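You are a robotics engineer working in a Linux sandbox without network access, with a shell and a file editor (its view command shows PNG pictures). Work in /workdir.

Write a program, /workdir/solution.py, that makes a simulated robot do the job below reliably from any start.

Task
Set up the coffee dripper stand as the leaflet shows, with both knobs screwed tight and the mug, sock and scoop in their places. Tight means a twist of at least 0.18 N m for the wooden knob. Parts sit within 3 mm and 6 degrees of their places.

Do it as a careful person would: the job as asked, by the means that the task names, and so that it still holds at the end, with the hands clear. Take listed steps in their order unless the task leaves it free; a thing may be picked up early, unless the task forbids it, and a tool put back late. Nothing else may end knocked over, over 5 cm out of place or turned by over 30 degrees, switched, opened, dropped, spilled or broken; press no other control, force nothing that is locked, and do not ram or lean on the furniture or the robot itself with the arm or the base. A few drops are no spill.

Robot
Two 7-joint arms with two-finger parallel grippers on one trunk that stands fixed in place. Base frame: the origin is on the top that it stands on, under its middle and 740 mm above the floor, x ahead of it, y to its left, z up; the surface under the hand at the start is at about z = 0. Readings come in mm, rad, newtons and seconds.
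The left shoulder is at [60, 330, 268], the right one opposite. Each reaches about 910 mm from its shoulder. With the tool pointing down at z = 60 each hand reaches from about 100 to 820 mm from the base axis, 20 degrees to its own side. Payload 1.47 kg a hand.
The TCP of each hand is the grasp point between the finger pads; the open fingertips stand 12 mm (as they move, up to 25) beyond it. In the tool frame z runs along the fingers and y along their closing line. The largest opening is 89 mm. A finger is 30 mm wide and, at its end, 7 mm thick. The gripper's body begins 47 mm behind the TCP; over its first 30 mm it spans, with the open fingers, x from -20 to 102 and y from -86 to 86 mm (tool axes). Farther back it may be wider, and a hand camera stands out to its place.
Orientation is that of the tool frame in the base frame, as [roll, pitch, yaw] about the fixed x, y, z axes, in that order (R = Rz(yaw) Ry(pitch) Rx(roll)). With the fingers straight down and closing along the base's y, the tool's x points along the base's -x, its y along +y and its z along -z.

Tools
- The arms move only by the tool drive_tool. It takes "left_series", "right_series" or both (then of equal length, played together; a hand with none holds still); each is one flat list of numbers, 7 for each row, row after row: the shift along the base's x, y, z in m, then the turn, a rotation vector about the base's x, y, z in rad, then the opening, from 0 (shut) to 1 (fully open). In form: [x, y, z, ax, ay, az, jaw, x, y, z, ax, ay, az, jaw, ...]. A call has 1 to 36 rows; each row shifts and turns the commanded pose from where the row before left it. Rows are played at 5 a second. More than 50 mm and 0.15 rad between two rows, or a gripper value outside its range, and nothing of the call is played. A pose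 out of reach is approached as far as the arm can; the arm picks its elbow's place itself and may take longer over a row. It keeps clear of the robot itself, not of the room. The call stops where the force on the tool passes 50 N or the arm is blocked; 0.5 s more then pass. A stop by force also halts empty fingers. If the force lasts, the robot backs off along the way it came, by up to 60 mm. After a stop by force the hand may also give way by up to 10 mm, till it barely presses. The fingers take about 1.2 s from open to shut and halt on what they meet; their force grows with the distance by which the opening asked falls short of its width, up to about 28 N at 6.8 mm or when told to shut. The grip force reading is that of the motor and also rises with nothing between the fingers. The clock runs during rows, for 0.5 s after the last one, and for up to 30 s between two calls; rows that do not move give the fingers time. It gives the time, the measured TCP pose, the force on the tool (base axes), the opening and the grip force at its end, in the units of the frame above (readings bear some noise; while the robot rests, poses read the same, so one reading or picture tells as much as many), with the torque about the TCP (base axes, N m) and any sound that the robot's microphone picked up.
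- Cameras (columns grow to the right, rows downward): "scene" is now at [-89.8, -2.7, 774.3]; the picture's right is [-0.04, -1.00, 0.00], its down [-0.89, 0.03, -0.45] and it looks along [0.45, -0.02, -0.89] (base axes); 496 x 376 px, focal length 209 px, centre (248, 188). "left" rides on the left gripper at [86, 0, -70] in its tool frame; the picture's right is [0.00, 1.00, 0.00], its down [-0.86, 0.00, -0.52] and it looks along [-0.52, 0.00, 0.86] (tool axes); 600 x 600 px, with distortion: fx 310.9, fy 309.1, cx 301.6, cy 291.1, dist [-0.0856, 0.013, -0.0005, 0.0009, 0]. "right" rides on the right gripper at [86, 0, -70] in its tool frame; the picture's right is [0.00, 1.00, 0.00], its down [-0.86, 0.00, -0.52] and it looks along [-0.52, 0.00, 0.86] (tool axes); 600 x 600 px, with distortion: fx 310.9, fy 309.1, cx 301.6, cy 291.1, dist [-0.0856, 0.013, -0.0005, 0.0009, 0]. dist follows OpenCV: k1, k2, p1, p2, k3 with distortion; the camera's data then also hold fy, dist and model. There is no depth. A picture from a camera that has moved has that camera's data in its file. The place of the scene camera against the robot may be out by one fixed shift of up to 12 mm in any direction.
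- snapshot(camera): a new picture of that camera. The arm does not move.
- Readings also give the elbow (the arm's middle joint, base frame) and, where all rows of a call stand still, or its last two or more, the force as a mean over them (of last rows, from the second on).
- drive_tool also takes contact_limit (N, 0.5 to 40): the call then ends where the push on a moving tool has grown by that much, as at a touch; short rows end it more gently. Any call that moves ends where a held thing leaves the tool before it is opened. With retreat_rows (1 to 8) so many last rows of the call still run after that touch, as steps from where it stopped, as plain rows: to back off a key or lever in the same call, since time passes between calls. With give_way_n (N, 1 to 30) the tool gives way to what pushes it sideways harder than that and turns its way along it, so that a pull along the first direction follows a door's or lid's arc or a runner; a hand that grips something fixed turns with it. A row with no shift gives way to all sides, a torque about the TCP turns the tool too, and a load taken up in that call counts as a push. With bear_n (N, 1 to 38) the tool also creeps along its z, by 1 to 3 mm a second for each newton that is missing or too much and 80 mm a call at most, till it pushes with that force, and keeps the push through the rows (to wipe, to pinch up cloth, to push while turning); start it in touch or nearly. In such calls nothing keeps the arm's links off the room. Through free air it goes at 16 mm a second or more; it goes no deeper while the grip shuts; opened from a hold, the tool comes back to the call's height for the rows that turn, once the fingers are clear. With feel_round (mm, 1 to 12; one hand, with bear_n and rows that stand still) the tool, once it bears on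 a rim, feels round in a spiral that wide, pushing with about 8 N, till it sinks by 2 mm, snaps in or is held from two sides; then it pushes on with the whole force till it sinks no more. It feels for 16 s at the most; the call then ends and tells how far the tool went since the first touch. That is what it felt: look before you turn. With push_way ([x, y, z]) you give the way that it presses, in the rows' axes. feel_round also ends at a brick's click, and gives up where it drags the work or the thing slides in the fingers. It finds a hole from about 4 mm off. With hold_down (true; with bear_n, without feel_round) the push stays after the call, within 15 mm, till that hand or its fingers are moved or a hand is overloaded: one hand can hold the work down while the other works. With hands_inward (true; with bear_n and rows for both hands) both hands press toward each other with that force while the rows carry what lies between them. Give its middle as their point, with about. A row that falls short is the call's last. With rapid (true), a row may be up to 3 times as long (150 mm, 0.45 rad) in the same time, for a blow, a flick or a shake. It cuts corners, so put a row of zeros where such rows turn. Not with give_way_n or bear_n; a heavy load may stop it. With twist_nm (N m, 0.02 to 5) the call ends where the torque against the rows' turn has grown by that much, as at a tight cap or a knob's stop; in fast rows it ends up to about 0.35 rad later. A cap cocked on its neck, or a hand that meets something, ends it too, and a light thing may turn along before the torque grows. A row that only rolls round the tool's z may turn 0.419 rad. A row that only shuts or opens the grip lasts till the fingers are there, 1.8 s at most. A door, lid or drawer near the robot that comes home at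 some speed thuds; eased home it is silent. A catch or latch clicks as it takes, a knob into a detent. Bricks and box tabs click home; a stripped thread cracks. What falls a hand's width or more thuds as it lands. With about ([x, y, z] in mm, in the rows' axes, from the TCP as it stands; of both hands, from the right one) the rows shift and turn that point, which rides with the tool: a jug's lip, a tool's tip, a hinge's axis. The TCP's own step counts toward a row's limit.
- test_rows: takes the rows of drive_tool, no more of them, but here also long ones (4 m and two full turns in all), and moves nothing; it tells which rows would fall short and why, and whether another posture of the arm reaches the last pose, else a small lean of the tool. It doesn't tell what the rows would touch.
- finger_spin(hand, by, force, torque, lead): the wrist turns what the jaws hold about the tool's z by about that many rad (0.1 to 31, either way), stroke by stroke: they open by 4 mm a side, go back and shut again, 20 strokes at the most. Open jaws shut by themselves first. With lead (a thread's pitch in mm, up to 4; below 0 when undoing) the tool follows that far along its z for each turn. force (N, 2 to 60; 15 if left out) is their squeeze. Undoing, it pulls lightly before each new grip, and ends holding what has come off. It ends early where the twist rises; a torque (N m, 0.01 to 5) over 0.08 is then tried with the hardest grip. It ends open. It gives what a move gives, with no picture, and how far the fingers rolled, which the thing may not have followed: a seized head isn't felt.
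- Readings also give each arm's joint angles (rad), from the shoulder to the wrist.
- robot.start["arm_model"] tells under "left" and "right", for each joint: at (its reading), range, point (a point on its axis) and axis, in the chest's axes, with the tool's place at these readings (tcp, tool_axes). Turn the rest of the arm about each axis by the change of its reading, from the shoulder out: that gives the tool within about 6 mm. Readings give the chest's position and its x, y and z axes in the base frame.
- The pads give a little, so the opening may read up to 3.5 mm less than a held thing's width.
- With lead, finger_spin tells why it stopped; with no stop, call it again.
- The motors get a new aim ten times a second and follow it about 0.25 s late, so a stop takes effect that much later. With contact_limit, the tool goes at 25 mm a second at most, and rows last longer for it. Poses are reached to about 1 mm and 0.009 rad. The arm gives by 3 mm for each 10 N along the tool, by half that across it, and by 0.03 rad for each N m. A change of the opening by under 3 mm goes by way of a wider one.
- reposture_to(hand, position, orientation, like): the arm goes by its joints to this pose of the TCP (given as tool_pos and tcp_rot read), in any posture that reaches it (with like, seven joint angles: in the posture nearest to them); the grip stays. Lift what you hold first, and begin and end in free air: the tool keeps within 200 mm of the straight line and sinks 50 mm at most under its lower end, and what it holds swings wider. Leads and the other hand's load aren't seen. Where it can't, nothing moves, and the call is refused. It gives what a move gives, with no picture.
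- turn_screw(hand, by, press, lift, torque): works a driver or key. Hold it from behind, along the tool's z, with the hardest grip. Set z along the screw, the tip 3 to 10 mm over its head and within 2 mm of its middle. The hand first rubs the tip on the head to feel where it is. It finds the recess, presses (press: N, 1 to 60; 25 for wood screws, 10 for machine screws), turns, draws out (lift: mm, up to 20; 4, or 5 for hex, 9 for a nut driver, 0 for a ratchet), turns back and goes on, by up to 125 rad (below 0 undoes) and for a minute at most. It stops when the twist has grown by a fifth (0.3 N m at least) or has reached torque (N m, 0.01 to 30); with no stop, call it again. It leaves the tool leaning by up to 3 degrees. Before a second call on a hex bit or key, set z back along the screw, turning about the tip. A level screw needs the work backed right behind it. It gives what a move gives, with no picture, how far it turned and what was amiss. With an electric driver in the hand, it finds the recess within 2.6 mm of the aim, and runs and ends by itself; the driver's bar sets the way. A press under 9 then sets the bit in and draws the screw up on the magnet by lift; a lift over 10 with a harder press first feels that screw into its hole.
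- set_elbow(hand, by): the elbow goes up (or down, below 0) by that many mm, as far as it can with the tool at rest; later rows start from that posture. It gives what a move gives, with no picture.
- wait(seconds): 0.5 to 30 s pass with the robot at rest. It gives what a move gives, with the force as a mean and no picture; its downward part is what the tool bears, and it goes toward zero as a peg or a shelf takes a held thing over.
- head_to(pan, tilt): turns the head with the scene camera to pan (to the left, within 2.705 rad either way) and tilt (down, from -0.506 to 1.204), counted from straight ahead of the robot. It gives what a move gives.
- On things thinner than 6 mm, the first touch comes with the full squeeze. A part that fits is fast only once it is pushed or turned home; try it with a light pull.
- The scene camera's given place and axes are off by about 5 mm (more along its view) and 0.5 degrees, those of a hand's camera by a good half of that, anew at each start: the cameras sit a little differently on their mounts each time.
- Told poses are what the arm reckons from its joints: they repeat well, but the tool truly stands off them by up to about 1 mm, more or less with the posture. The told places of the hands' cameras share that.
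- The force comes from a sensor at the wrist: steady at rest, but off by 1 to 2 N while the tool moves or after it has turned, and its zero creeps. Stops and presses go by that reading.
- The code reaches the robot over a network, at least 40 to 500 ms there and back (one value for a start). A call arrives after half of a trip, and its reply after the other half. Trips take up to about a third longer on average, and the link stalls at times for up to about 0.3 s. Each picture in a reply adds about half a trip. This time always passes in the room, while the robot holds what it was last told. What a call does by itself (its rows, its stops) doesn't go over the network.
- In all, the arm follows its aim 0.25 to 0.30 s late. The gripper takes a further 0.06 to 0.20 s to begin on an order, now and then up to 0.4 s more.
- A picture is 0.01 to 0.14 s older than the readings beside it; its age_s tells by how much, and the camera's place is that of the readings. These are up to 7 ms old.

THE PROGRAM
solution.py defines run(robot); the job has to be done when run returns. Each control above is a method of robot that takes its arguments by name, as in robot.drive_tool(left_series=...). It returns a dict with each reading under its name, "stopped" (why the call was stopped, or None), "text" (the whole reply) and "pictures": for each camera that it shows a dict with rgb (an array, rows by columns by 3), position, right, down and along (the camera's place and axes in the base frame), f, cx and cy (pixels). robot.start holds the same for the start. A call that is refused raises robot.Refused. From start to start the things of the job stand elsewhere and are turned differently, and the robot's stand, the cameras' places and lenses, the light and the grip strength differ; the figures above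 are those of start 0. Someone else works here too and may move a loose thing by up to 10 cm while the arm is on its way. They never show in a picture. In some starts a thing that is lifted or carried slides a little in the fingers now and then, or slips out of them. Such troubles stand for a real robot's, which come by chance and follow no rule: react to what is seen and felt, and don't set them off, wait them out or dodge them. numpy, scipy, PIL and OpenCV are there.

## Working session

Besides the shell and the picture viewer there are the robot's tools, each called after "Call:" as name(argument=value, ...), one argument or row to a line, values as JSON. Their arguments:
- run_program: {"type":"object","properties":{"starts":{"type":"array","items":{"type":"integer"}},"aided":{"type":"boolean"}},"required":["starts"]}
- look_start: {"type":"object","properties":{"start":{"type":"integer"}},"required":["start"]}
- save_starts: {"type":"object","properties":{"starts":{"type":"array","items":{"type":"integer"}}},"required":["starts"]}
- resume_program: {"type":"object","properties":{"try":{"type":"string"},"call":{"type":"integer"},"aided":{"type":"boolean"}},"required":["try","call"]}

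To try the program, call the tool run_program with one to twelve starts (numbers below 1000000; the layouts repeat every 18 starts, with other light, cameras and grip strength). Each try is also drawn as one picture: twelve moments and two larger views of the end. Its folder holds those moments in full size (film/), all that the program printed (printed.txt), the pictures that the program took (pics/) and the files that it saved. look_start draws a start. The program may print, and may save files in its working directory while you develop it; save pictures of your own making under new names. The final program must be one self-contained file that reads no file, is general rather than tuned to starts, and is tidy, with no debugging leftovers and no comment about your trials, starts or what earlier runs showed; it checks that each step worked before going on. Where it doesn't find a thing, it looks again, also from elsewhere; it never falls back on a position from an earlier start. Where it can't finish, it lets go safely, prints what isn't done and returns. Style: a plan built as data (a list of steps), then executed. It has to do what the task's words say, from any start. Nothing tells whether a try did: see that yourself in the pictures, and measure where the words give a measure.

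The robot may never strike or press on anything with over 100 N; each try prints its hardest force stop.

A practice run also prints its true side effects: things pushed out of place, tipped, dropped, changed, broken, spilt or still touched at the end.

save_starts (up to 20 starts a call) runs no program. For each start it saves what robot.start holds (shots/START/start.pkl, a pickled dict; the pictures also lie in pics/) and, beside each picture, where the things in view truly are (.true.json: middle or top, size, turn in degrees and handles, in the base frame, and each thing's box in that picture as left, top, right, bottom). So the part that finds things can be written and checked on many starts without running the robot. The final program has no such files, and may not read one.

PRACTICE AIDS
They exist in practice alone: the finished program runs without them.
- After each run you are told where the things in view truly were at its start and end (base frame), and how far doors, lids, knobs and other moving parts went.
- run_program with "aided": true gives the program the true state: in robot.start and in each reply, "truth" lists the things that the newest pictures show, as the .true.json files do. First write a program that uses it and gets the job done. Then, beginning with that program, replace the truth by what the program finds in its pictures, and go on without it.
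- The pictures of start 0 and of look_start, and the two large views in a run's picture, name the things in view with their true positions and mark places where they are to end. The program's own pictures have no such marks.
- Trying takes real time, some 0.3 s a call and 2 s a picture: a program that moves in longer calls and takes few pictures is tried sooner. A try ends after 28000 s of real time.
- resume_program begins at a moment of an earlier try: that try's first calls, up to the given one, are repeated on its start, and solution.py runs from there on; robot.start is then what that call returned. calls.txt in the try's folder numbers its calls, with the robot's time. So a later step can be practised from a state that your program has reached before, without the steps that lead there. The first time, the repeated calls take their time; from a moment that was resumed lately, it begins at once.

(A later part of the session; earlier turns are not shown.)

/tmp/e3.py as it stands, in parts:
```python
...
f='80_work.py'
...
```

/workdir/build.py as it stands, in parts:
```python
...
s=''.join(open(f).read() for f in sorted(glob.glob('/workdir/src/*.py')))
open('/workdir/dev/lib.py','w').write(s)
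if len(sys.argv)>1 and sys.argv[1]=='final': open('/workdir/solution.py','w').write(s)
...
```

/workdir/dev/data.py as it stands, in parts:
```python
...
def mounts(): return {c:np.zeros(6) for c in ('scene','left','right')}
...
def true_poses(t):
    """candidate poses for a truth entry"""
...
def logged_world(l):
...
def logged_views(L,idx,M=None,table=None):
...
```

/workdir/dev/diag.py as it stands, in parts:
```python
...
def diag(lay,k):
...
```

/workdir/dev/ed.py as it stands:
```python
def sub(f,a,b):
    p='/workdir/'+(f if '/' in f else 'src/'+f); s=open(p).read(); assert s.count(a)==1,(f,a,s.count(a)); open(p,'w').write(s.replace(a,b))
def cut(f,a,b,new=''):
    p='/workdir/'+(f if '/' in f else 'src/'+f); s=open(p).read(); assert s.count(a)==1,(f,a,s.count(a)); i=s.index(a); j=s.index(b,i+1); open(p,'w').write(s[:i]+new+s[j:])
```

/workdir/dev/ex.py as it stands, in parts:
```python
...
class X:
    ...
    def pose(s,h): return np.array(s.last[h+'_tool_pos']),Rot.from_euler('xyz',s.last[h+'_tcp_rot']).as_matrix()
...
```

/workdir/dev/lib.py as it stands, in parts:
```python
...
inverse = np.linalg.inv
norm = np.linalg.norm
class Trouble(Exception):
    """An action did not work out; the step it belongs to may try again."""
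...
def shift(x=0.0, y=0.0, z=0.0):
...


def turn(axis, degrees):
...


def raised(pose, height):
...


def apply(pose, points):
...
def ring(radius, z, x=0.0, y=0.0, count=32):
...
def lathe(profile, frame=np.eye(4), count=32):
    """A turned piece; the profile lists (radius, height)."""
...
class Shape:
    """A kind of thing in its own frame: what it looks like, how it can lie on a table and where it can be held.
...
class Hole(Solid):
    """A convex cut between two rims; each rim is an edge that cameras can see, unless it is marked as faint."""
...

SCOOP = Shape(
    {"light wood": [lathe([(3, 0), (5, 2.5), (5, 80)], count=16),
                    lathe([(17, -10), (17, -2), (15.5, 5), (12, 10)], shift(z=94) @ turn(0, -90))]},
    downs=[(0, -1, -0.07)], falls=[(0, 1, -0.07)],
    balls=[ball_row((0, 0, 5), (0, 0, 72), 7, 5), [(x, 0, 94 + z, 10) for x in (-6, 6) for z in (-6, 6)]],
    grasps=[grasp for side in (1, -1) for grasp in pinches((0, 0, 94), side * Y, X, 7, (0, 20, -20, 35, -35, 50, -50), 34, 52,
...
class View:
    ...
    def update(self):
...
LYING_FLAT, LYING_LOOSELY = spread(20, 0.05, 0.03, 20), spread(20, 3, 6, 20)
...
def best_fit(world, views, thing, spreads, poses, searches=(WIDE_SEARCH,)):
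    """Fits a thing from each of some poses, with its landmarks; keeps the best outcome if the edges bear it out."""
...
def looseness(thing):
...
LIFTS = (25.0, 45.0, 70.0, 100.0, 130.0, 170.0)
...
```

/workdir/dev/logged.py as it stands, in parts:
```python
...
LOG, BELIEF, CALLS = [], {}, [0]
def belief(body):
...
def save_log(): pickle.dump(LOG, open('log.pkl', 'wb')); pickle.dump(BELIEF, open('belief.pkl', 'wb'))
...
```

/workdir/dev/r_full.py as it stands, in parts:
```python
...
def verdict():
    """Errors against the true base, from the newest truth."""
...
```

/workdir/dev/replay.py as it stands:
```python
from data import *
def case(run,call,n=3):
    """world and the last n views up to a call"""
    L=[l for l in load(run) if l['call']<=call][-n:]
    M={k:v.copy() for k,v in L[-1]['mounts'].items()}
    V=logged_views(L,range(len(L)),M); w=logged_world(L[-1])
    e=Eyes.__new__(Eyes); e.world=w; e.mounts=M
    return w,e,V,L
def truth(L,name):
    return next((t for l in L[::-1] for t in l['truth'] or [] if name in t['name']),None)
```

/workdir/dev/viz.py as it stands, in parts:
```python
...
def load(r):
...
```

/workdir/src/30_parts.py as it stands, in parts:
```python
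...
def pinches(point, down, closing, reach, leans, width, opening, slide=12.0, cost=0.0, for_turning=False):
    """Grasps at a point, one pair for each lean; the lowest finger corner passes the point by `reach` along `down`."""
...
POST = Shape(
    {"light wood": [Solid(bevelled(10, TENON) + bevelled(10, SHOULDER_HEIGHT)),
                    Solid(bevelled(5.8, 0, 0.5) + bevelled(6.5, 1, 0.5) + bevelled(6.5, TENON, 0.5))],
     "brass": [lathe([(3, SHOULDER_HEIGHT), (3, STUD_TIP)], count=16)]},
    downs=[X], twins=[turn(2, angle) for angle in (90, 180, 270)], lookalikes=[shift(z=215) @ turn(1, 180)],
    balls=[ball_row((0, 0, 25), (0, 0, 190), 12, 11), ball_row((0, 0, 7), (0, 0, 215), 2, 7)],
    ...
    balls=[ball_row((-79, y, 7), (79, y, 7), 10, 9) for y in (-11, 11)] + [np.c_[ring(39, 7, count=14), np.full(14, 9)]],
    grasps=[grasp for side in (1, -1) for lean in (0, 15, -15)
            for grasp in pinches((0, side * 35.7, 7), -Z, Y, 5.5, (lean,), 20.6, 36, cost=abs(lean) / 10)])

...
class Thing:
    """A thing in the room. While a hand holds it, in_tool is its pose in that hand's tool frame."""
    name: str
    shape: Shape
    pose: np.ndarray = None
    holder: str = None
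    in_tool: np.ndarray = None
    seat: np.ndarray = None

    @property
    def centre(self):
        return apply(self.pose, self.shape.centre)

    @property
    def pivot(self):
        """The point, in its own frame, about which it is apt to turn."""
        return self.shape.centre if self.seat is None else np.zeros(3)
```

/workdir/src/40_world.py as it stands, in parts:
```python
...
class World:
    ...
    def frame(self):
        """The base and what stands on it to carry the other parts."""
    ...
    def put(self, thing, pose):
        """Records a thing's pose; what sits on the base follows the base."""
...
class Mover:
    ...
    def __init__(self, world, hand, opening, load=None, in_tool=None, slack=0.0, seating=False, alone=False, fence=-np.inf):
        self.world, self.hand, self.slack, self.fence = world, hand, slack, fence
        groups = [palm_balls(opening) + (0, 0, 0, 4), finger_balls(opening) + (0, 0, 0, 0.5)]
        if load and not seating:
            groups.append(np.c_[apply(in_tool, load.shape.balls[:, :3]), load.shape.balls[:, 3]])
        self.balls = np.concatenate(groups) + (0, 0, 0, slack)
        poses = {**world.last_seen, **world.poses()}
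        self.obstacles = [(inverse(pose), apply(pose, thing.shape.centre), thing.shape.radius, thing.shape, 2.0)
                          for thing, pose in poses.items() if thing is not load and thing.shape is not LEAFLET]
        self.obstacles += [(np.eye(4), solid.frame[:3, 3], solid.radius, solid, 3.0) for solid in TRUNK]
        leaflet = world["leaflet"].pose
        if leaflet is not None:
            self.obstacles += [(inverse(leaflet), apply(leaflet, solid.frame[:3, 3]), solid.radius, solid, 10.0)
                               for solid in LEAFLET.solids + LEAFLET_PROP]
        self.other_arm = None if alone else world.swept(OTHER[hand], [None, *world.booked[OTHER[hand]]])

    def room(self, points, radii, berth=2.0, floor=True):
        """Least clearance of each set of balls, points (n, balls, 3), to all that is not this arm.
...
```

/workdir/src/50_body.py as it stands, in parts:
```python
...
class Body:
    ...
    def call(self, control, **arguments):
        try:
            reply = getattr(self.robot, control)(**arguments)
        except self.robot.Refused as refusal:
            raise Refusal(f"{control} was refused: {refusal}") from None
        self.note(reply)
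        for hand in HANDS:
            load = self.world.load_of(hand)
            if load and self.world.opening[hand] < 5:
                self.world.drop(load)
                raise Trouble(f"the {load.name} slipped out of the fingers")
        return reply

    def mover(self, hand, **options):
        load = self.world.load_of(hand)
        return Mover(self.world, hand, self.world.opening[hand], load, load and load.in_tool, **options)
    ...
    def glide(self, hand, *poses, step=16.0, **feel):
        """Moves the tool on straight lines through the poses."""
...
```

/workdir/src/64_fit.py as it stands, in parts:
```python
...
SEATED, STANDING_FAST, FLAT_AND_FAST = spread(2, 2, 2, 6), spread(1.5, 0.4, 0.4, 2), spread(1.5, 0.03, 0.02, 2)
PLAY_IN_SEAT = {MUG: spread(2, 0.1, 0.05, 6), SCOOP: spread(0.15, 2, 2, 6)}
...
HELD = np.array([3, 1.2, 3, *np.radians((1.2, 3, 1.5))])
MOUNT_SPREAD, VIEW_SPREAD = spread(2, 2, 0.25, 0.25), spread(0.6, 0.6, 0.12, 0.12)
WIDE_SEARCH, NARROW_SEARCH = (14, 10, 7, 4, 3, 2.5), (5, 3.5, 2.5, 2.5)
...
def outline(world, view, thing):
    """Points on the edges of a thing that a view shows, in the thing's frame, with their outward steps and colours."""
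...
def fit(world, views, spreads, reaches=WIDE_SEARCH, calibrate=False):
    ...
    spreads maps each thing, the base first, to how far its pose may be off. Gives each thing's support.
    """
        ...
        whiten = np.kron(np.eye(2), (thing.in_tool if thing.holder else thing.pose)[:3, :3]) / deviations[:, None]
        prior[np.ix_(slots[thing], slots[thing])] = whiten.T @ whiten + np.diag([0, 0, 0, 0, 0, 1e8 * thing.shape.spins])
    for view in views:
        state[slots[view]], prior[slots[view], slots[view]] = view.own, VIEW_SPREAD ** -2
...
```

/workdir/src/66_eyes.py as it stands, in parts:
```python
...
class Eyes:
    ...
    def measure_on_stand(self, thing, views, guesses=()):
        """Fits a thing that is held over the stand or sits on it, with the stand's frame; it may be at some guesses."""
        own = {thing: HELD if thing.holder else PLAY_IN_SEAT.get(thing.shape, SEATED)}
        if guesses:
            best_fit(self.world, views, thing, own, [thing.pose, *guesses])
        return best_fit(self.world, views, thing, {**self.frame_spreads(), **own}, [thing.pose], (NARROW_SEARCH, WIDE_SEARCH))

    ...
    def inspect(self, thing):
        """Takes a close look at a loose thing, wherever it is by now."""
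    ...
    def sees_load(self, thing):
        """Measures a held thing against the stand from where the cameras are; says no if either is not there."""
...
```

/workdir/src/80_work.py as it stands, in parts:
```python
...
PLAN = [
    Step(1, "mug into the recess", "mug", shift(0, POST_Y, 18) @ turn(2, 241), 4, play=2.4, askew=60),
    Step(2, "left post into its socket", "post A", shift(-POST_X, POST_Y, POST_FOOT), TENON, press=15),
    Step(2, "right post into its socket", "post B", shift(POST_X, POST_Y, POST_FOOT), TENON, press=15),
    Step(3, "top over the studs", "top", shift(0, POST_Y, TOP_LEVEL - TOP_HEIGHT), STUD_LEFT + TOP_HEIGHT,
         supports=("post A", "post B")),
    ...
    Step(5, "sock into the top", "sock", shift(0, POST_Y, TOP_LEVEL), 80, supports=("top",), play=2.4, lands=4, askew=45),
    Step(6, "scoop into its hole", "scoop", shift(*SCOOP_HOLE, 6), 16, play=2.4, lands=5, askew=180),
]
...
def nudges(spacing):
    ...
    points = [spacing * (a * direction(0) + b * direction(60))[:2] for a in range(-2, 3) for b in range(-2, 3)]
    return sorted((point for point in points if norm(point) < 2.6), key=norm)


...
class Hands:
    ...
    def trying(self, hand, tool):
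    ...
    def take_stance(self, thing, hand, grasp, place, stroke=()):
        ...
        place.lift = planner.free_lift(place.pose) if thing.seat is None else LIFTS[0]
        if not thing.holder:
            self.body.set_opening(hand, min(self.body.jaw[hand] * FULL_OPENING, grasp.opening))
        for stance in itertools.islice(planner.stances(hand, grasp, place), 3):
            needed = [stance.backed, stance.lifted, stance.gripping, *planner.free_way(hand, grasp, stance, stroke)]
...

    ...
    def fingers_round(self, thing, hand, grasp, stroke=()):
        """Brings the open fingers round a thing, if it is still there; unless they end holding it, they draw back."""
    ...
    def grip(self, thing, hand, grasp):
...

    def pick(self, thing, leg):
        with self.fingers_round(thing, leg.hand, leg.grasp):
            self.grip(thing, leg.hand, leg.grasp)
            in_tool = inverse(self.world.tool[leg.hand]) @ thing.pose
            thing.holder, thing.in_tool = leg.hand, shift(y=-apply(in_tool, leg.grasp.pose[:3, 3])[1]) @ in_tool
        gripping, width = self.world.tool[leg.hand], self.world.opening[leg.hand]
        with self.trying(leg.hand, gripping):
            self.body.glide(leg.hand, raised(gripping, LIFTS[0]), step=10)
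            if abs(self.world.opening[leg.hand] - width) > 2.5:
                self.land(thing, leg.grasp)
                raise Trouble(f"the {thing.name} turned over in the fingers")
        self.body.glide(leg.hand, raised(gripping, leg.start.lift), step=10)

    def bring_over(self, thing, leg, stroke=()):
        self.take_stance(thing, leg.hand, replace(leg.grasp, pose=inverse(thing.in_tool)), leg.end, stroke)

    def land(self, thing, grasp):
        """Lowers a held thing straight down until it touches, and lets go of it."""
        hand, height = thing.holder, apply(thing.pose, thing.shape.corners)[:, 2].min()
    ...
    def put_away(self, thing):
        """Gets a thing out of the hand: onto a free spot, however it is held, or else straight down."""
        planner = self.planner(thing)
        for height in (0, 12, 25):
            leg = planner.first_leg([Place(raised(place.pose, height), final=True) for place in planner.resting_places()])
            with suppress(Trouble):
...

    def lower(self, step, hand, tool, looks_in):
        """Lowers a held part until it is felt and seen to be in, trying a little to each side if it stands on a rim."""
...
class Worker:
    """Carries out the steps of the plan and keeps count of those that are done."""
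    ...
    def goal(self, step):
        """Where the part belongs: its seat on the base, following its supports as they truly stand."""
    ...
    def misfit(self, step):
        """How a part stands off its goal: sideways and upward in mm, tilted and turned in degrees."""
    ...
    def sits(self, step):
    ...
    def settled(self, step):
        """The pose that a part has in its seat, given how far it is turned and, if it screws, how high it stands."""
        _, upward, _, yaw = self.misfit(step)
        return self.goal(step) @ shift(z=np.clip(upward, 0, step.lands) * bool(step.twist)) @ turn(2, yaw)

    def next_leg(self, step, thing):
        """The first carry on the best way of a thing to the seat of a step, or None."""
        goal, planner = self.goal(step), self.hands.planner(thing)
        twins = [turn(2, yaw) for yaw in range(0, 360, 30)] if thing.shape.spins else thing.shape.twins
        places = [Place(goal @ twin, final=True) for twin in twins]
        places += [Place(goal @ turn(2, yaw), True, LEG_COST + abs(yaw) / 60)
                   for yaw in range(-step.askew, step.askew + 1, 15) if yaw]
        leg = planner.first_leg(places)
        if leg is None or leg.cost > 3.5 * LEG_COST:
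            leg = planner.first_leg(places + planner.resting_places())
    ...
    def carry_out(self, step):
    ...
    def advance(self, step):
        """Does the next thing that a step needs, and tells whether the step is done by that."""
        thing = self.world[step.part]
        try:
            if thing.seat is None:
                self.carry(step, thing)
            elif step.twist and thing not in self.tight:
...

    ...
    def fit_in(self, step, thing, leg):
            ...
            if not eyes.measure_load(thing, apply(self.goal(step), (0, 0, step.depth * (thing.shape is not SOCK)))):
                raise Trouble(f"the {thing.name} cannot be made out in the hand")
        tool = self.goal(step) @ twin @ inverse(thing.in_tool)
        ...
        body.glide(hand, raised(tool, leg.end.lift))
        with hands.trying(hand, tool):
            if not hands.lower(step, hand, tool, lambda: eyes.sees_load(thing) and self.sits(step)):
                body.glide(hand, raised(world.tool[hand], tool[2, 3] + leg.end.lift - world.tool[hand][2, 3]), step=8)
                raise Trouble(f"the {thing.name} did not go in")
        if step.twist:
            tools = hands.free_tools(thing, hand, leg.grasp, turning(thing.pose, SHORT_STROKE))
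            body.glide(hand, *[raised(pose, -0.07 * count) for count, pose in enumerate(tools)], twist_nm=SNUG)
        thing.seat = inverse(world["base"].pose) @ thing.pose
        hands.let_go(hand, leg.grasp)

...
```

View /workdir/pics/m.png

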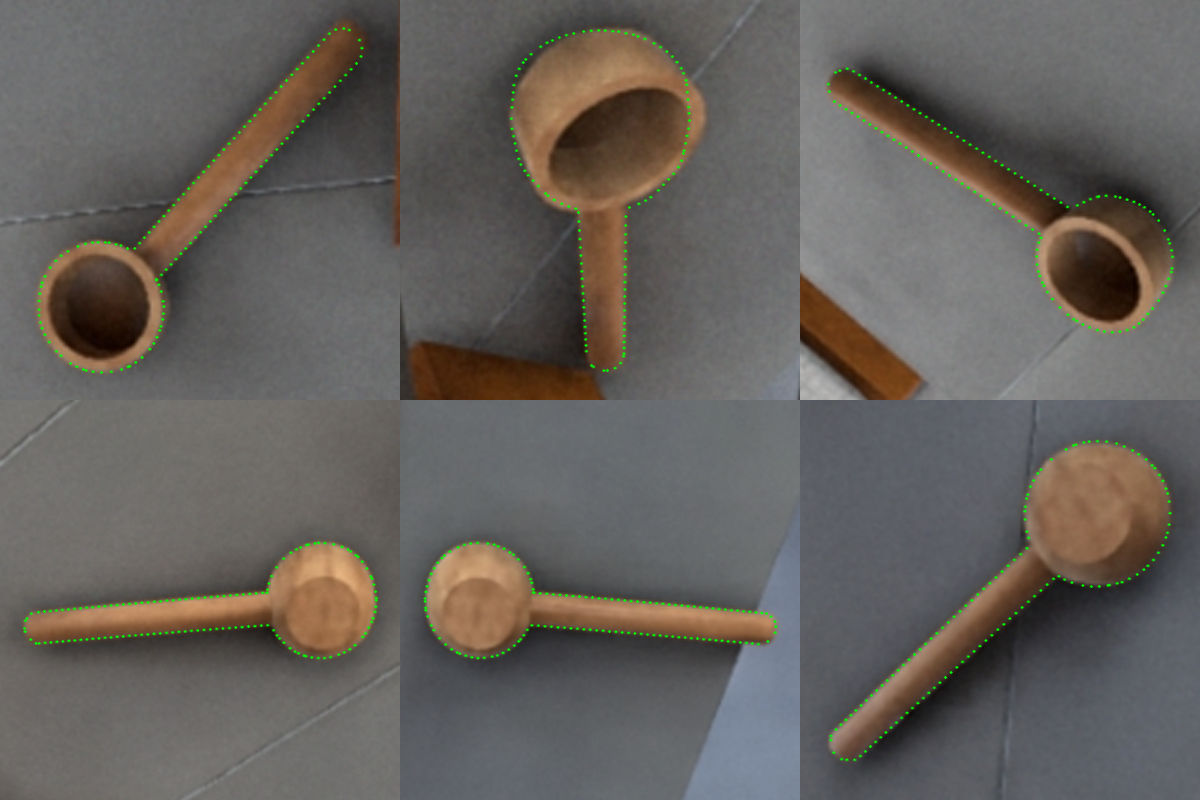

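```bash
cd /workdir; cat > /tmp/e2.py <<'E'
import sys; sys.path.insert(0,'/workdir/dev')
from ed import *
P='30_parts.py'
sub(P,'''SCOOP = Shape(
    {"light wood": [lathe([(3, 0), (5, 2.5), (5, 80)], count=16),
                    lathe([(17, -10), (17, -2), (15.5, 5), (12, 10)], shift(z=94) @ turn(0, -90))]},
    downs=[(0, -1, -0.07)], falls=[(0, 1, -0.07)],
''','''BOWL = shift(z=94) @ turn(0, -90)
SCOOP = Shape(
    {"light wood": [lathe([(3, 0), (5, 2.5), (5, 80)], count=16), lathe([(17, -10), (17, -2), (15.5, 5), (12, 10)], BOWL)]},
    holes=[Hole(apply(BOWL, ring(13.8, -10)), apply(BOWL, ring(10, 6)))],
    downs=[(0, -1, -0.07), (0, 1, -0.07)], lookalikes=[turn(2, 180)],
''')
E
python3 /tmp/e2.py; python3 build.py lib; cd dev; export OMP_NUM_THREADS=1 OPENBLAS_NUM_THREADS=1; cat > t.py <<'E'
from replay import *
import lib,re
runs=sorted(f.split('/')[3] for f in glob.glob('/workdir/runs/02[34]_*/log.pkl')+glob.glob('/workdir/runs/018_*/log.pkl'))
for run in runs:
    calls=[int(l.split()[0]) for l in open(f'/workdir/runs/{run}/trace.txt') if 'loose scoop 1' in l and float(l.split()[5].split('/')[0])>0.5][:3]
    L=load(run)
    for call in sorted(set(calls)):
        l=[x for x in L if x['call']==call]; t=truth(l,'scoop')
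        if not t: continue
        out=[]
        for flip in (0,180):
            V=logged_views(l,[0],{k:v.copy() for k,v in l[0]['mounts'].items()}); w=logged_world(l[0]); s=w['scoop']
            s.pose=shift(1,1,0)@true_poses(t)[0]
            up=s.pose[2,1]<0
            r=best_fit(w,V,s,{s:looseness(s)},[s.pose@turn(2,flip)])
            out.append('%.2f/%d %.0f'%(r.share,r.count,r.merit))
        print(run[4:],call,t['centre'][2],out)
E
python3 t.py
```

```text
start126 569 9.0 ['1.00/134 74', '0.78/180 60']
start127 580 9.0 ['0.97/135 70', '0.82/184 68']
start127 668 9.0 ['1.00/129 71', '0.82/174 65']
start128 558 9.0 ['1.00/135 74', '0.80/182 64']
start129 481 9.0 ['1.00/132 73', '0.85/180 72']
start129 645 62.0 ['0.80/74 26', '0.65/60 12']
start131 468 9.0 ['0.99/126 68', '0.60/178 26']
start132 556 9.0 ['1.00/132 73', '0.81/183 66']
start133 476 9.0 ['1.00/134 74', '0.86/181 74']
start134 439 9.0 ['1.00/126 69', '0.76/174 55']
start136 535 9.0 ['1.00/131 72', '0.81/176 63']
start137 597 9.0 ['0.99/130 71', '0.80/177 61']
start137 685 9.0 ['1.00/127 70', '0.80/176 61']
start138 435 9.0 ['1.00/137 75', '0.82/181 67']
start139 488 9.0 ['1.00/129 71', '0.78/174 58']
start141 572 9.0 ['0.99/132 72', '0.79/174 60']
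start141 589 9.0 ['1.00/133 73', '0.80/174 62']
start142 650 9.0 ['1.00/128 70', '0.81/176 64']
start143 472 9.0 ['1.00/132 73', '0.80/175 61']
start144 631 9.0 ['1.00/125 69', '0.81/172 62']
start148 509 9.0 ['1.00/132 73', '0.81/176 64']
start148 527 9.0 ['1.00/130 72', '0.67/178 39']
start148 529 9.0 ['0.99/110 60', '0.51/154 9']
start145 579 9.0 ['1.00/125 69', '0.56/167 18']
start146 461 9.0 ['1.00/130 72', '0.86/176 73']
start147 508 9.0 ['1.00/127 70', '0.78/173 57']
start149 506 9.0 ['1.00/124 68', '0.78/171 57']
start150 657 9.0 ['0.99/135 73', '0.83/179 68']
start151 496 9.0 ['1.00/130 72', '0.87/175 73']
start152 484 9.0 ['0.99/134 72', '0.77/178 57']
start153 530 8.0 ['0.47/136 3', '0.36/183 -16']
start153 542 8.0 ['0.43/121 -2', '0.34/157 -17']
start153 544 8.0 ['0.38/122 -9', '0.29/164 -26']
start154 490 9.0 ['1.00/128 70', '0.78/175 57']
start155 500 9.0 ['1.00/132 73', '0.84/180 70']
start155 617 9.0 ['1.00/128 70', '0.79/174 60']
start166 854 9.0 ['1.00/133 73', '0.82/177 65']
```

```bash
cd /workdir/dev; export OMP_NUM_THREADS=1 OPENBLAS_NUM_THREADS=1; cat > t.py <<'E'
from replay import *
import lib,re
runs=sorted(f.split('/')[3] for f in glob.glob('/workdir/runs/02[34]_*/log.pkl')+glob.glob('/workdir/runs/018_*/log.pkl'))
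def mk(r,rim=13.8):
    return Shape({"light wood": [lathe([(3, 0), (5, 2.5), (5, 80)], count=16), lathe([(17, -10), (17, -2), (15.5, 5), (12, 10)], BOWL)]},
    holes=[Hole(apply(BOWL, ring(rim, -10)), apply(BOWL, ring(10, 6)))]+[Hole(apply(BOWL, ring(r, 10)), apply(BOWL, ring(r, 9.9)))]*(r>0),downs=[(0, -1, -0.07), (0, 1, -0.07)])
S=[mk(0),mk(10.5),mk(11),mk(11.5),mk(11.9)]
for run in runs:
    calls=[int(l.split()[0]) for l in open(f'/workdir/runs/{run}/trace.txt') if 'loose scoop 1' in l and float(l.split()[5].split('/')[0])>0.5][:3]
    L=load(run)
    for call in sorted(set(calls)):
        l=[x for x in L if x['call']==call]; t=truth(l,'scoop')
        if not t or t['centre'][2]>20: continue
        out=[]
        for shape in S:
          o=[]
          for flip in (0,180):
            V=logged_views(l,[0],{k:v.copy() for k,v in l[0]['mounts'].items()}); w=logged_world(l[0]); s=w['scoop']; s.shape=shape
            p=true_poses(t)[0]
            if t['centre'][2]==8: p=shift(*t['centre'])@turn(2,t['yaw'])@turn(0,-t['tilt'])@shift(*-shape.centre)
            s.pose=shift(1,1,0)@p
            r=best_fit(w,V,s,{s:LYING_LOOSELY},[s.pose@turn(2,flip)])
            o.append('%.2f %3.0f'%(r.share,r.merit))
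          out.append(' v '.join(o))
        print(run[9:],call,t['centre'][2],' | '.join(out))
E
python3 t.py
```

```text
Traceback (most recent call last):
  File "/workdir/dev/t.py", line 7, in <module>
    S=[mk(0),mk(10.5),mk(11),mk(11.5),mk(11.9)]
       ~~^^^
  File "/workdir/dev/t.py", line 6, in mk
    holes=[Hole(apply(BOWL, ring(rim, -10)), apply(BOWL, ring(10, 6)))]+[Hole(apply(BOWL, ring(r, 10)), apply(BOWL, ring(r, 9.9)))]*(r>0),downs=[(0, -1, -0.07), (0, 1, -0.07)])
                                                                         ~~~~^^^^^^^^^^^^^^^^^^^^^^^^^^^^^^^^^^^^^^^^^^^^^^^^^^^^^
  File "/workdir/dev/lib.py", line 508, in __init__
    super().__init__(np.r_[mouth + 30 * outward, mouth, floor - 30 * through * outward], round_=len(mouth) > 4)
    ~~~~~~~~~~~~~~~~^^^^^^^^^^^^^^^^^^^^^^^^^^^^^^^^^^^^^^^^^^^^^^^^^^^^^^^^^^^^^^^^^^^^^^^^^^^^^^^^^^^^^^^^^^^
  File "/workdir/dev/lib.py", line 162, in __init__
    planes = ConvexHull(self.corners).equations
             ~~~~~~~~~~^^^^^^^^^^^^^^
  File "scipy/spatial/_qhull.pyx", line 2492, in scipy.spatial._qhull.ConvexHull.__init__
  File "scipy/spatial/_qhull.pyx", line 356, in scipy.spatial._qhull._Qhull.__init__
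scipy.spatial._qhull.QhullError: QH6013 qhull input error: input is less than 3-dimensional since all points have the same x coordinate    0

While executing:  | qhull i Qt
Options selected for Qhull 2020.2.r 2020/08/31:
  run-id 483680279  incidence  Qtriangulate  _pre-merge  _zero-centrum
  _max-width 30  Error-roundoff 1.1e-13  _one-merge 7.8e-13
  _near-inside 3.9e-12  Visible-distance 2.2e-13  U-max-coplanar 2.2e-13
  Width-outside 4.4e-13  _wide-facet 1.3e-12  _maxoutside 8.9e-13
```

```bash
cd /workdir/dev; export OMP_NUM_THREADS=1 OPENBLAS_NUM_THREADS=1; sed -i 's/+\[Hole(apply(BOWL, ring(r, 10)), apply(BOWL, ring(r, 9.9)))\]\*(r>0)/+([Hole(apply(BOWL, ring(r, 10)), apply(BOWL, ring(r, 9.9)))] if r else [])/' t.py; python3 t.py
```

```text
126 569 9.0 1.00  74 v 0.78  60 | 0.96  86 v 0.78  60 | 0.96  86 v 0.78  60 | 0.95  85 v 0.78  60 | 0.89  75 v 0.78  60
127 580 9.0 0.97  70 v 0.82  68 | 0.93  82 v 0.82  68 | 0.95  88 v 0.82  68 | 0.93  84 v 0.82  68 | 0.86  72 v 0.82  68
127 668 9.0 1.00  71 v 0.82  65 | 0.96  84 v 0.82  65 | 0.98  88 v 0.82  65 | 0.95  83 v 0.82  65 | 0.89  73 v 0.82  65
128 558 9.0 1.00  74 v 0.80  64 | 0.99  93 v 0.80  64 | 0.99  94 v 0.80  64 | 0.92  82 v 0.80  64 | 0.88  76 v 0.80  64
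129 481 9.0 1.00  73 v 0.85  72 | 0.97  88 v 0.85  72 | 0.98  91 v 0.85  72 | 0.94  83 v 0.85  72 | 0.90  79 v 0.85  72
131 468 9.0 0.99  68 v 0.60  26 | 0.92  77 v 0.60  26 | 0.92  77 v 0.60  26 | 0.90  75 v 0.60  26 | 0.86  69 v 0.60  26
132 556 9.0 1.00  73 v 0.81  66 | 0.99  92 v 0.81  66 | 0.99  93 v 0.81  66 | 0.95  86 v 0.81  66 | 0.85  69 v 0.81  66
133 476 9.0 1.00  74 v 0.86  74 | 0.98  89 v 0.86  74 | 0.99  93 v 0.86  74 | 0.95  86 v 0.86  74 | 0.88  75 v 0.86  74
134 439 9.0 1.00  69 v 0.76  55 | 0.91  75 v 0.76  55 | 0.93  79 v 0.76  55 | 0.92  78 v 0.76  55 | 0.90  75 v 0.76  55
136 535 9.0 1.00  72 v 0.81  63 | 0.93  80 v 0.81  63 | 0.93  79 v 0.81  63 | 0.90  76 v 0.81  63 | 0.88  72 v 0.81  63
137 597 9.0 0.99  71 v 0.80  61 | 0.90  74 v 0.80  61 | 0.93  81 v 0.80  61 | 0.92  80 v 0.80  61 | 0.86  68 v 0.80  61
137 685 9.0 1.00  70 v 0.80  61 | 0.96  83 v 0.80  61 | 0.93  80 v 0.80  61 | 0.88  71 v 0.80  61 | 0.86  69 v 0.80  61
138 435 9.0 1.00  75 v 0.82  67 | 0.97  88 v 0.82  67 | 0.97  89 v 0.82  67 | 0.93  83 v 0.82  67 | 0.89  76 v 0.82  67
139 488 9.0 1.00  71 v 0.78  58 | 0.93  79 v 0.78  58 | 0.93  79 v 0.78  58 | 0.92  77 v 0.78  58 | 0.89  73 v 0.78  58
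141 572 9.0 0.99  72 v 0.79  60 | 0.99  90 v 0.79  60 | 0.99  89 v 0.79  60 | 0.95  84 v 0.79  60 | 0.88  73 v 0.79  60
141 589 9.0 1.00  73 v 0.80  62 | 0.93  80 v 0.80  62 | 0.90  75 v 0.80  62 | 0.91  77 v 0.80  62 | 0.87  71 v 0.80  62
142 650 9.0 1.00  70 v 0.81  64 | 0.96  84 v 0.81  64 | 0.96  84 v 0.81  64 | 0.93  82 v 0.81  64 | 0.89  76 v 0.81  64
143 472 9.0 1.00  73 v 0.80  61 | 0.96  84 v 0.80  61 | 0.96  85 v 0.80  61 | 0.94  82 v 0.80  61 | 0.88  74 v 0.80  61
144 631 9.0 1.00  69 v 0.81  62 | 0.96  81 v 0.81  62 | 0.96  83 v 0.81  62 | 0.95  82 v 0.81  62 | 0.87  69 v 0.81  62
148 509 9.0 1.00  73 v 0.81  64 | 0.93  79 v 0.81  64 | 0.94  82 v 0.81  64 | 0.91  77 v 0.81  64 | 0.86  69 v 0.81  64
148 527 9.0 1.00  72 v 0.67  39 | 0.91  76 v 0.67  39 | 0.90  76 v 0.67  39 | 0.89  73 v 0.67  39 | 0.89  76 v 0.67  39
148 529 9.0 0.99  60 v 0.51   9 | 0.84  56 v 0.51   9 | 0.86  59 v 0.51   9 | 0.85  58 v 0.51   9 | 0.83  55 v 0.51   9
145 579 9.0 1.00  69 v 0.56  18 | 0.88  68 v 0.56  18 | 0.88  69 v 0.56  18 | 0.88  70 v 0.56  18 | 0.87  68 v 0.56  18
146 461 9.0 1.00  72 v 0.86  73 | 0.99  88 v 0.86  73 | 0.99  88 v 0.86  73 | 0.95  82 v 0.86  73 | 0.87  72 v 0.86  73
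147 508 9.0 1.00  70 v 0.78  57 | 0.91  76 v 0.78  57 | 0.92  77 v 0.78  57 | 0.92  77 v 0.78  57 | 0.87  70 v 0.78  57
149 506 9.0 1.00  68 v 0.78  57 | 0.96  81 v 0.78  57 | 0.96  81 v 0.78  57 | 0.94  79 v 0.78  57 | 0.90  73 v 0.78  57
150 657 9.0 0.99  73 v 0.83  68 | 0.96  87 v 0.83  68 | 0.98  90 v 0.83  68 | 0.91  79 v 0.83  68 | 0.88  74 v 0.83  68
151 496 9.0 1.00  72 v 0.87  73 | 0.98  87 v 0.87  73 | 0.98  88 v 0.87  73 | 0.98  87 v 0.87  73 | 0.89  75 v 0.87  73
152 484 9.0 0.99  72 v 0.77  57 | 0.90  76 v 0.77  57 | 0.90  75 v 0.77  57 | 0.91  78 v 0.77  57 | 0.85  70 v 0.77  57
153 530 8.0 0.95  92 v 0.96  71 | 0.95  92 v 0.89  76 | 0.95  92 v 0.86  71 | 0.95  92 v 0.90  80 | 0.95  92 v 0.87  76
153 542 8.0 0.99  91 v 0.91  55 | 0.99  91 v 0.80  54 | 0.99  91 v 0.80  55 | 0.99  91 v 0.79  55 | 0.99  91 v 0.77  52
153 544 8.0 1.00  92 v 0.62  22 | 1.00  92 v 0.57  19 | 1.00  92 v 0.60  24 | 1.00  92 v 0.59  23 | 1.00  92 v 0.57  20
154 490 9.0 1.00  70 v 0.78  57 | 0.93  78 v 0.78  57 | 0.95  82 v 0.78  57 | 0.95  84 v 0.78  57 | 0.90  75 v 0.78  57
155 500 9.0 1.00  73 v 0.84  70 | 0.98  89 v 0.84  70 | 0.99  91 v 0.84  70 | 0.95  84 v 0.84  70 | 0.91  78 v 0.84  70
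155 617 9.0 1.00  70 v 0.79  60 | 0.93  80 v 0.79  60 | 0.95  83 v 0.79  60 | 0.91  77 v 0.79  60 | 0.87  70 v 0.79  60
166 854 9.0 1.00  73 v 0.82  65 | 0.98  90 v 0.82  65 | 0.98  91 v 0.82  65 | 0.96  85 v 0.82  65 | 0.89  75 v 0.82  65
```

```bash
cd /workdir; cat > /tmp/e3.py <<'E'
import sys; sys.path.insert(0,'/workdir/dev')
from ed import *
P,M,B,F,E_,W='30_parts.py','40_world.py','50_body.py','64_fit.py','66_eyes.py','80_work.py'
sub(P,'''apply(BOWL, ring(10, 6)))],''','''apply(BOWL, ring(10, 6))),
           Hole(apply(BOWL, ring(10.8, 10)), apply(BOWL, ring(10.8, 9.9)))],''')
sub(P,'''    grasps=[grasp for side in (1, -1) for lean in (0, 15, -15)
            for grasp in pinches((0, side * 35.7, 7), -Z, Y, 5.5, (lean,), 20.6, 36, cost=abs(lean) / 10)])''',
'''    grasps=[grasp for side in (1, -1) for grasp in pinches((0, side * 35.7, 7), -Z, Y, 5.5, (0,), 20.6, 36)]
    + [grasp for side in (1, -1) for grasp in pinches((side * 66, 0, 7), -Z, Y, 5.5, (0, 20, -20, 40, -40), 38, 54, cost=1.5)])''')
sub(P,'''    """A thing in the room. While a hand holds it, in_tool is its pose in that hand's tool frame."""
''','''    """A thing in the room, and once it sits on the base its pose on that, the seat.

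    While a hand holds it, in_tool is its pose in that hand's tool frame and width the fingers' opening; width is None
    once it is no longer known how it hangs in them.
    """
''')
sub(P,'''    in_tool: np.ndarray = None
''','''    in_tool: np.ndarray = None
    width: float = None
''')
sub(M,'''load.shape.balls[:, 3]])
''','''load.shape.balls[:, 3] + 20 * (not load.width)])
''')
sub(B,'''                raise Trouble(f"the {load.name} slipped out of the fingers")
''','''                raise Trouble(f"the {load.name} slipped out of the fingers")
            if load and load.width and abs(self.world.opening[hand] - load.width) > 1.6:
                load.width = None
                raise Trouble(f"the {load.name} turned over in the fingers")
''')
sub(F,'''        prior[np.ix_(slots[thing], slots[thing])] = whiten.T @ whiten + np.diag([0, 0, 0, 0, 0, 1e8 * thing.shape.spins])
''','''        roll_unseen = np.diag([0, 0, 0, 0, 0, 1e8 * (thing.shape.spins or thing.shape is POST)])
        prior[np.ix_(slots[thing], slots[thing])] = whiten.T @ whiten + roll_unseen
''')
sub(F,'''MOUNT_SPREAD, VIEW''','''DEPTH_UNSEEN = np.array([1, 1, 0.02, 1, 1, 1])
MOUNT_SPREAD, VIEW''')
sub(E_,'''        own = {thing: HELD if thing.holder else PLAY_IN_SEAT.get(thing.shape, SEATED)}
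''','''        own = {thing: HELD if thing.holder else PLAY_IN_SEAT.get(thing.shape, SEATED)}
        if thing.holder and all(view.camera == thing.holder or len(outline(self.world, view, thing)[0]) < 10 for view in views):
            own[thing] = HELD * DEPTH_UNSEEN
''')
cut(W,'    def pick(self','    def bring_over','''    def pick(self, thing, leg):
        """Grips a thing and lifts it; if it does not come up as it should, it is put straight back."""
        world, hand = self.world, leg.hand
        with self.fingers_round(thing, hand, leg.grasp):
            self.grip(thing, hand, leg.grasp)
            gripping, in_tool = world.tool[hand], inverse(world.tool[hand]) @ thing.pose
            thing.holder, thing.width = hand, world.opening[hand]
            thing.in_tool = shift(y=-apply(in_tool, leg.grasp.pose[:3, 3])[1]) @ in_tool
        try:
            with self.trying(hand, gripping):
                for lift in sorted({LIFTS[0], leg.start.lift}):
                    self.body.glide(hand, raised(gripping, lift), step=10)
        except Trouble:
            if thing.holder:
                self.land(thing, leg.grasp)
            raise

''')
sub(W,'''        for height in (0, 12, 25):
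''','''        for height in (0, 12, 25) if thing.width else (50, 25):
''')
sub(W,'''    return sorted((point for point in points if norm(point) < 2.6), key=norm)''','''    return sorted((point for point in points if norm(point) < min(2.1 * spacing, 3.3)), key=norm)''')
sub(W,'16, play=2.4, lands=5, askew=180','16, play=1.6, lands=5, press=8, askew=180')
sub(W,'''        if not thing.holder:
            self.eyes.inspect(thing)
        leg =''','''        if thing.holder and not thing.width:
            self.hands.put_away(thing)
        if not thing.holder:
            self.eyes.inspect(thing)
        leg =''')
sub(W,'''                raise Trouble(f"the {thing.name} cannot be made out in the hand")''','''                thing.width = None
                raise Trouble(f"the {thing.name} cannot be made out in the hand")''')
sub(W,'''        with hands.trying(hand, tool):
            if not hands.lower(step, hand, tool, lambda: eyes.sees_load(thing) and self.sits(step)):
                body.glide(hand, raised(world.tool[hand], tool[2, 3] + leg.end.lift - world.tool[hand][2, 3]), step=8)
                raise Trouble(f"the {thing.name} did not go in")
''','''        try:
            with hands.trying(hand, tool):
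                if not hands.lower(step, hand, tool, lambda: eyes.sees_load(thing) and self.sits(step)):
                    raise Trouble(f"the {thing.name} did not go in")
        except Trouble:
            body.glide(hand, raised(world.tool[hand], tool[2, 3] + leg.end.lift - world.tool[hand][2, 3]), step=8)
            raise
''')
sub(W,'''        _, upward, _, yaw = self.misfit(step)
        return self.goal(step) @ shift(z=np.clip(upward, 0, step.lands) * bool(step.twist)) @ turn(2, yaw)
''','''        _, upward, _, yaw = self.misfit(step)
        yaw = yaw if step.askew or step.twist else 90 * round(yaw / 90)
        return self.goal(step) @ shift(z=np.clip(upward, 0, step.lands) * bool(step.twist)) @ turn(2, yaw)

    def square_up(self):
        """Sets right the record of any part of the frame that was last measured further off than its seat allows."""
        for step in PLAN:
            if self.world[step.part] in self.world.frame():
                sideways, _, tilt, _ = self.misfit(step)
                if sideways > 2.5 or tilt > 2:
                    self.world.put(self.world[step.part], self.settled(step))
''')
sub(W,'''        thing = self.world[step.part]
        try:
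            if thing.seat is None:''','''        thing = self.world[step.part]
        self.square_up()
        try:
            if thing.seat is None:''')
E
python3 /tmp/e3.py; python3 build.py lib
cat > dev/r_resume.py <<'E'
def resumed(robot, folder, call, steps):
    B = pickle.load(open(f'/workdir/runs/{folder}/belief.pkl', 'rb')); b = B[call]
    robot.start = {**b['state'], **robot.start}
    k = Worker(robot); w = k.world; w.table = b['table']; CALLS[0] = call
    for t in w.things:
        t.pose, t.holder, t.in_tool, t.seat = b['things'][t.name]
        t.width = t.holder and w.opening[t.holder]
    k.eyes.mounts.update(b['mounts']); k.body.jaw = dict(b['jaw'])
    k.done = {s for s in PLAN if w[s.part].seat is not None and s.part not in steps}; k.tight = {w[s.part] for s in k.done if s.twist}
    try:
        for s in PLAN:
            if s.part in steps: k.carry_out(s)
    except Exception: traceback.print_exc()
    verdict(); save_log()
E
cat > dev/r_case.py <<'E'
def run(robot): resumed(robot, '024_start158', 179, ['top'])
E
python3 build.py logged r_full r_resume r_case; grep -n "Thing(" src/*.py dev/mock.py; grep -n "holder" dev/mock.py | head
```

```text
src/40_world.py:21:        self.things = [Thing(name, shape) for name, shape in (
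```

Call:
resume_program(
  try="024_start158",
  call=179,
  aided=true,
)

```text
start 158: the program ran to its end; ended at 458 s after 57 calls; force stops 0; side effects: none; picture: runs/025_start158/film.png
truly, at the start (base frame, mm): dripper base middle [186.0, 206.0, 11.0], turned 119.0 degrees; dripper post middle [292.0, 62.0, 10.0], turned 132.0 degrees; dripper post middle [287.0, -32.0, 10.0], turned 141.0 degrees; dripper top middle [-112.0, 349.0, 7.0], turned -32.0 degrees; enamel mug middle [527.0, -57.0, 33.0], turned 155.0 degrees; cotton coffee sock middle [246.0, -205.0, 60.0], turned 124.0 degrees; coffee scoop middle [3.0, 526.0, 9.0], turned -100.0 degrees; wooden knob middle [-74.0, 208.0, 13.0], turned -40.0 degrees; wooden knob middle [-5.0, 209.0, 13.0], turned 52.0 degrees; clay beaker middle [222.0, -221.0, 46.0], turned 132.0 degrees
truly, at the end (base frame, mm): dripper base middle [220.0, 207.0, 11.0], turned 94.0 degrees; dripper post middle [210.0, 275.0, 118.0], turned 94.0 degrees; dripper post middle [220.0, 139.0, 118.0], turned 94.0 degrees; dripper top middle [216.0, 206.0, 214.0], turned 94.0 degrees; enamel mug middle [226.0, 202.0, 51.0], turned -25.0 degrees; cotton coffee sock middle [246.0, -205.0, 60.0], turned 124.0 degrees; coffee scoop middle [3.0, 526.0, 9.0], turned -100.0 degrees; wooden knob middle [-74.0, 208.0, 13.0], turned -40.0 degrees; wooden knob middle [-5.0, 209.0, 13.0], turned 52.0 degrees; clay beaker middle [222.0, -221.0, 46.0], turned 132.0 degrees
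top over the studs: the left arm cannot get there with the top
top over the studs: the left arm cannot get there with the top
top over the studs: the top has shifted in the fingers
VERDICT mug [1 0 0] t0 y0; post A [0 0 0] t0; post B [0 1 0] t0; top [ 1 -1  0] t0; knob A [-225   70 -220] t0; knob B [-215  -65 -220] t0; sock [   2 -414 -129] t0 y30; scoop [-256  248  -52] t86 y166
```

```bash
cd /workdir; ls; ls runs | tail -20; cat runs/025_start158/trace.txt | head -80
```

```text
build.py
dev
k0.py
lay.py
mont.py
pics
runs
shots
solution.py
src
start0
023_start139
023_start140
023_start141
023_start142
023_start143
023_start144
023_start148
024_start145
024_start146
024_start147
024_start149
024_start150
024_start151
024_start152
024_start153
024_start154
024_start155
024_start158
024_start166
025_start158
 179  322 == top over the studs
 184  332    loose top 1 0.86/325 belief [-115.1  348.4    7. ] 148/0 true [-112.0, 349.0, 7.0] -32/0
 184  332   leg top ('left', True, np.float64(6.2)) cpu 0
 187  341   TROUBLE the left arm cannot get there with the top
 190  353 == top over the studs
 195  372    loose top 1 0.88/324 belief [-112.5  347.5    7. ] 147/0 true [-112.0, 349.0, 7.0] -32/0
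 195  372   leg top ('left', True, np.float64(6.4)) cpu 0
 195  372   TROUBLE the left arm cannot get there with the top
 198  384 == top over the studs
 200  386    loose top 1 0.88/332 belief [-113.   347.7    7. ] 148/0 true [-112.0, 349.0, 7.0] -32/0
 200  386   leg top ('left', True, np.float64(6.2)) cpu 0
 203  392    still top True [0.8 0.1] belief [-112.7  348.5    7. ] 148/0 true [-112.0, 349.0, 7.0] -32/0
 206  395    still top True [0.3 0. ] belief [-112.9  348.7    7. ] 148/0 true [-112.0, 349.0, 7.0] -32/0
 207  398    grip left 38.0 38
 219  419    on stand top 3 0.20/675 [  4.4  45.8   0.5 176.7] belief [210.1 204.4 260. ] -86/1 true [211.0, 205.0, 247.0] 94/10
 219  419    on stand top 3 0.71/637 [  4.2  34.   10.8 177.2] belief [210.2 204.6 248.1] -86/11 true [211.0, 205.0, 247.0] 94/10
 219  419    on stand top 3 0.71/642 [  4.2  34.   10.8 177.2] belief [210.4 204.8 248. ] -86/11 true [211.0, 205.0, 247.0] 94/10
 219  419   TROUBLE the top has shifted in the fingers
 219  419 == top over the studs
 219  419   leg top ('left', True, np.float64(3.3)) cpu 0
 227  442    on stand top 3 0.71/688 [   0.4   44.6    0.3 -180. ] belief [214.7 205.7 258.9] -86/0 true [215.0, 206.0, 258.0] 94/0
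 227  442    on stand top 3 0.71/690 [   0.4   44.6    0.3 -180. ] belief [214.7 205.7 258.9] -86/0 true [215.0, 206.0, 258.0] 94/0
 230  453     touch True [ 0.6 -0.5  0.8]
 232  453    on stand top 2 0.73/421 [  1.1   0.5   0.2 179.8] belief [215.8 205.6 214.7] -86/0 true [216.0, 206.0, 214.0] 94/0
 232  453    lower True [ 0.6 -0.5  0.8]
 236  458    on stand top 2 0.73/591 [  1.4   0.5   0.1 179.7] belief [216.  206.1 214.7] -86/0 true [216.0, 206.0, 214.0] 94/0
 236  458   checked top True [  0.   0.   0. 180.]
 236  458 VERDICT mug [1 0 0] t0 y0; post A [0 0 0] t0; post B [0 1 0] t0; top [ 1 -1  0] t0; knob A [-225   70 -220] t0; knob B [-215  -65 -220] t0; sock [   2 -414 -129] t0 y30; scoop [-256  248  -52] t86 y166
```

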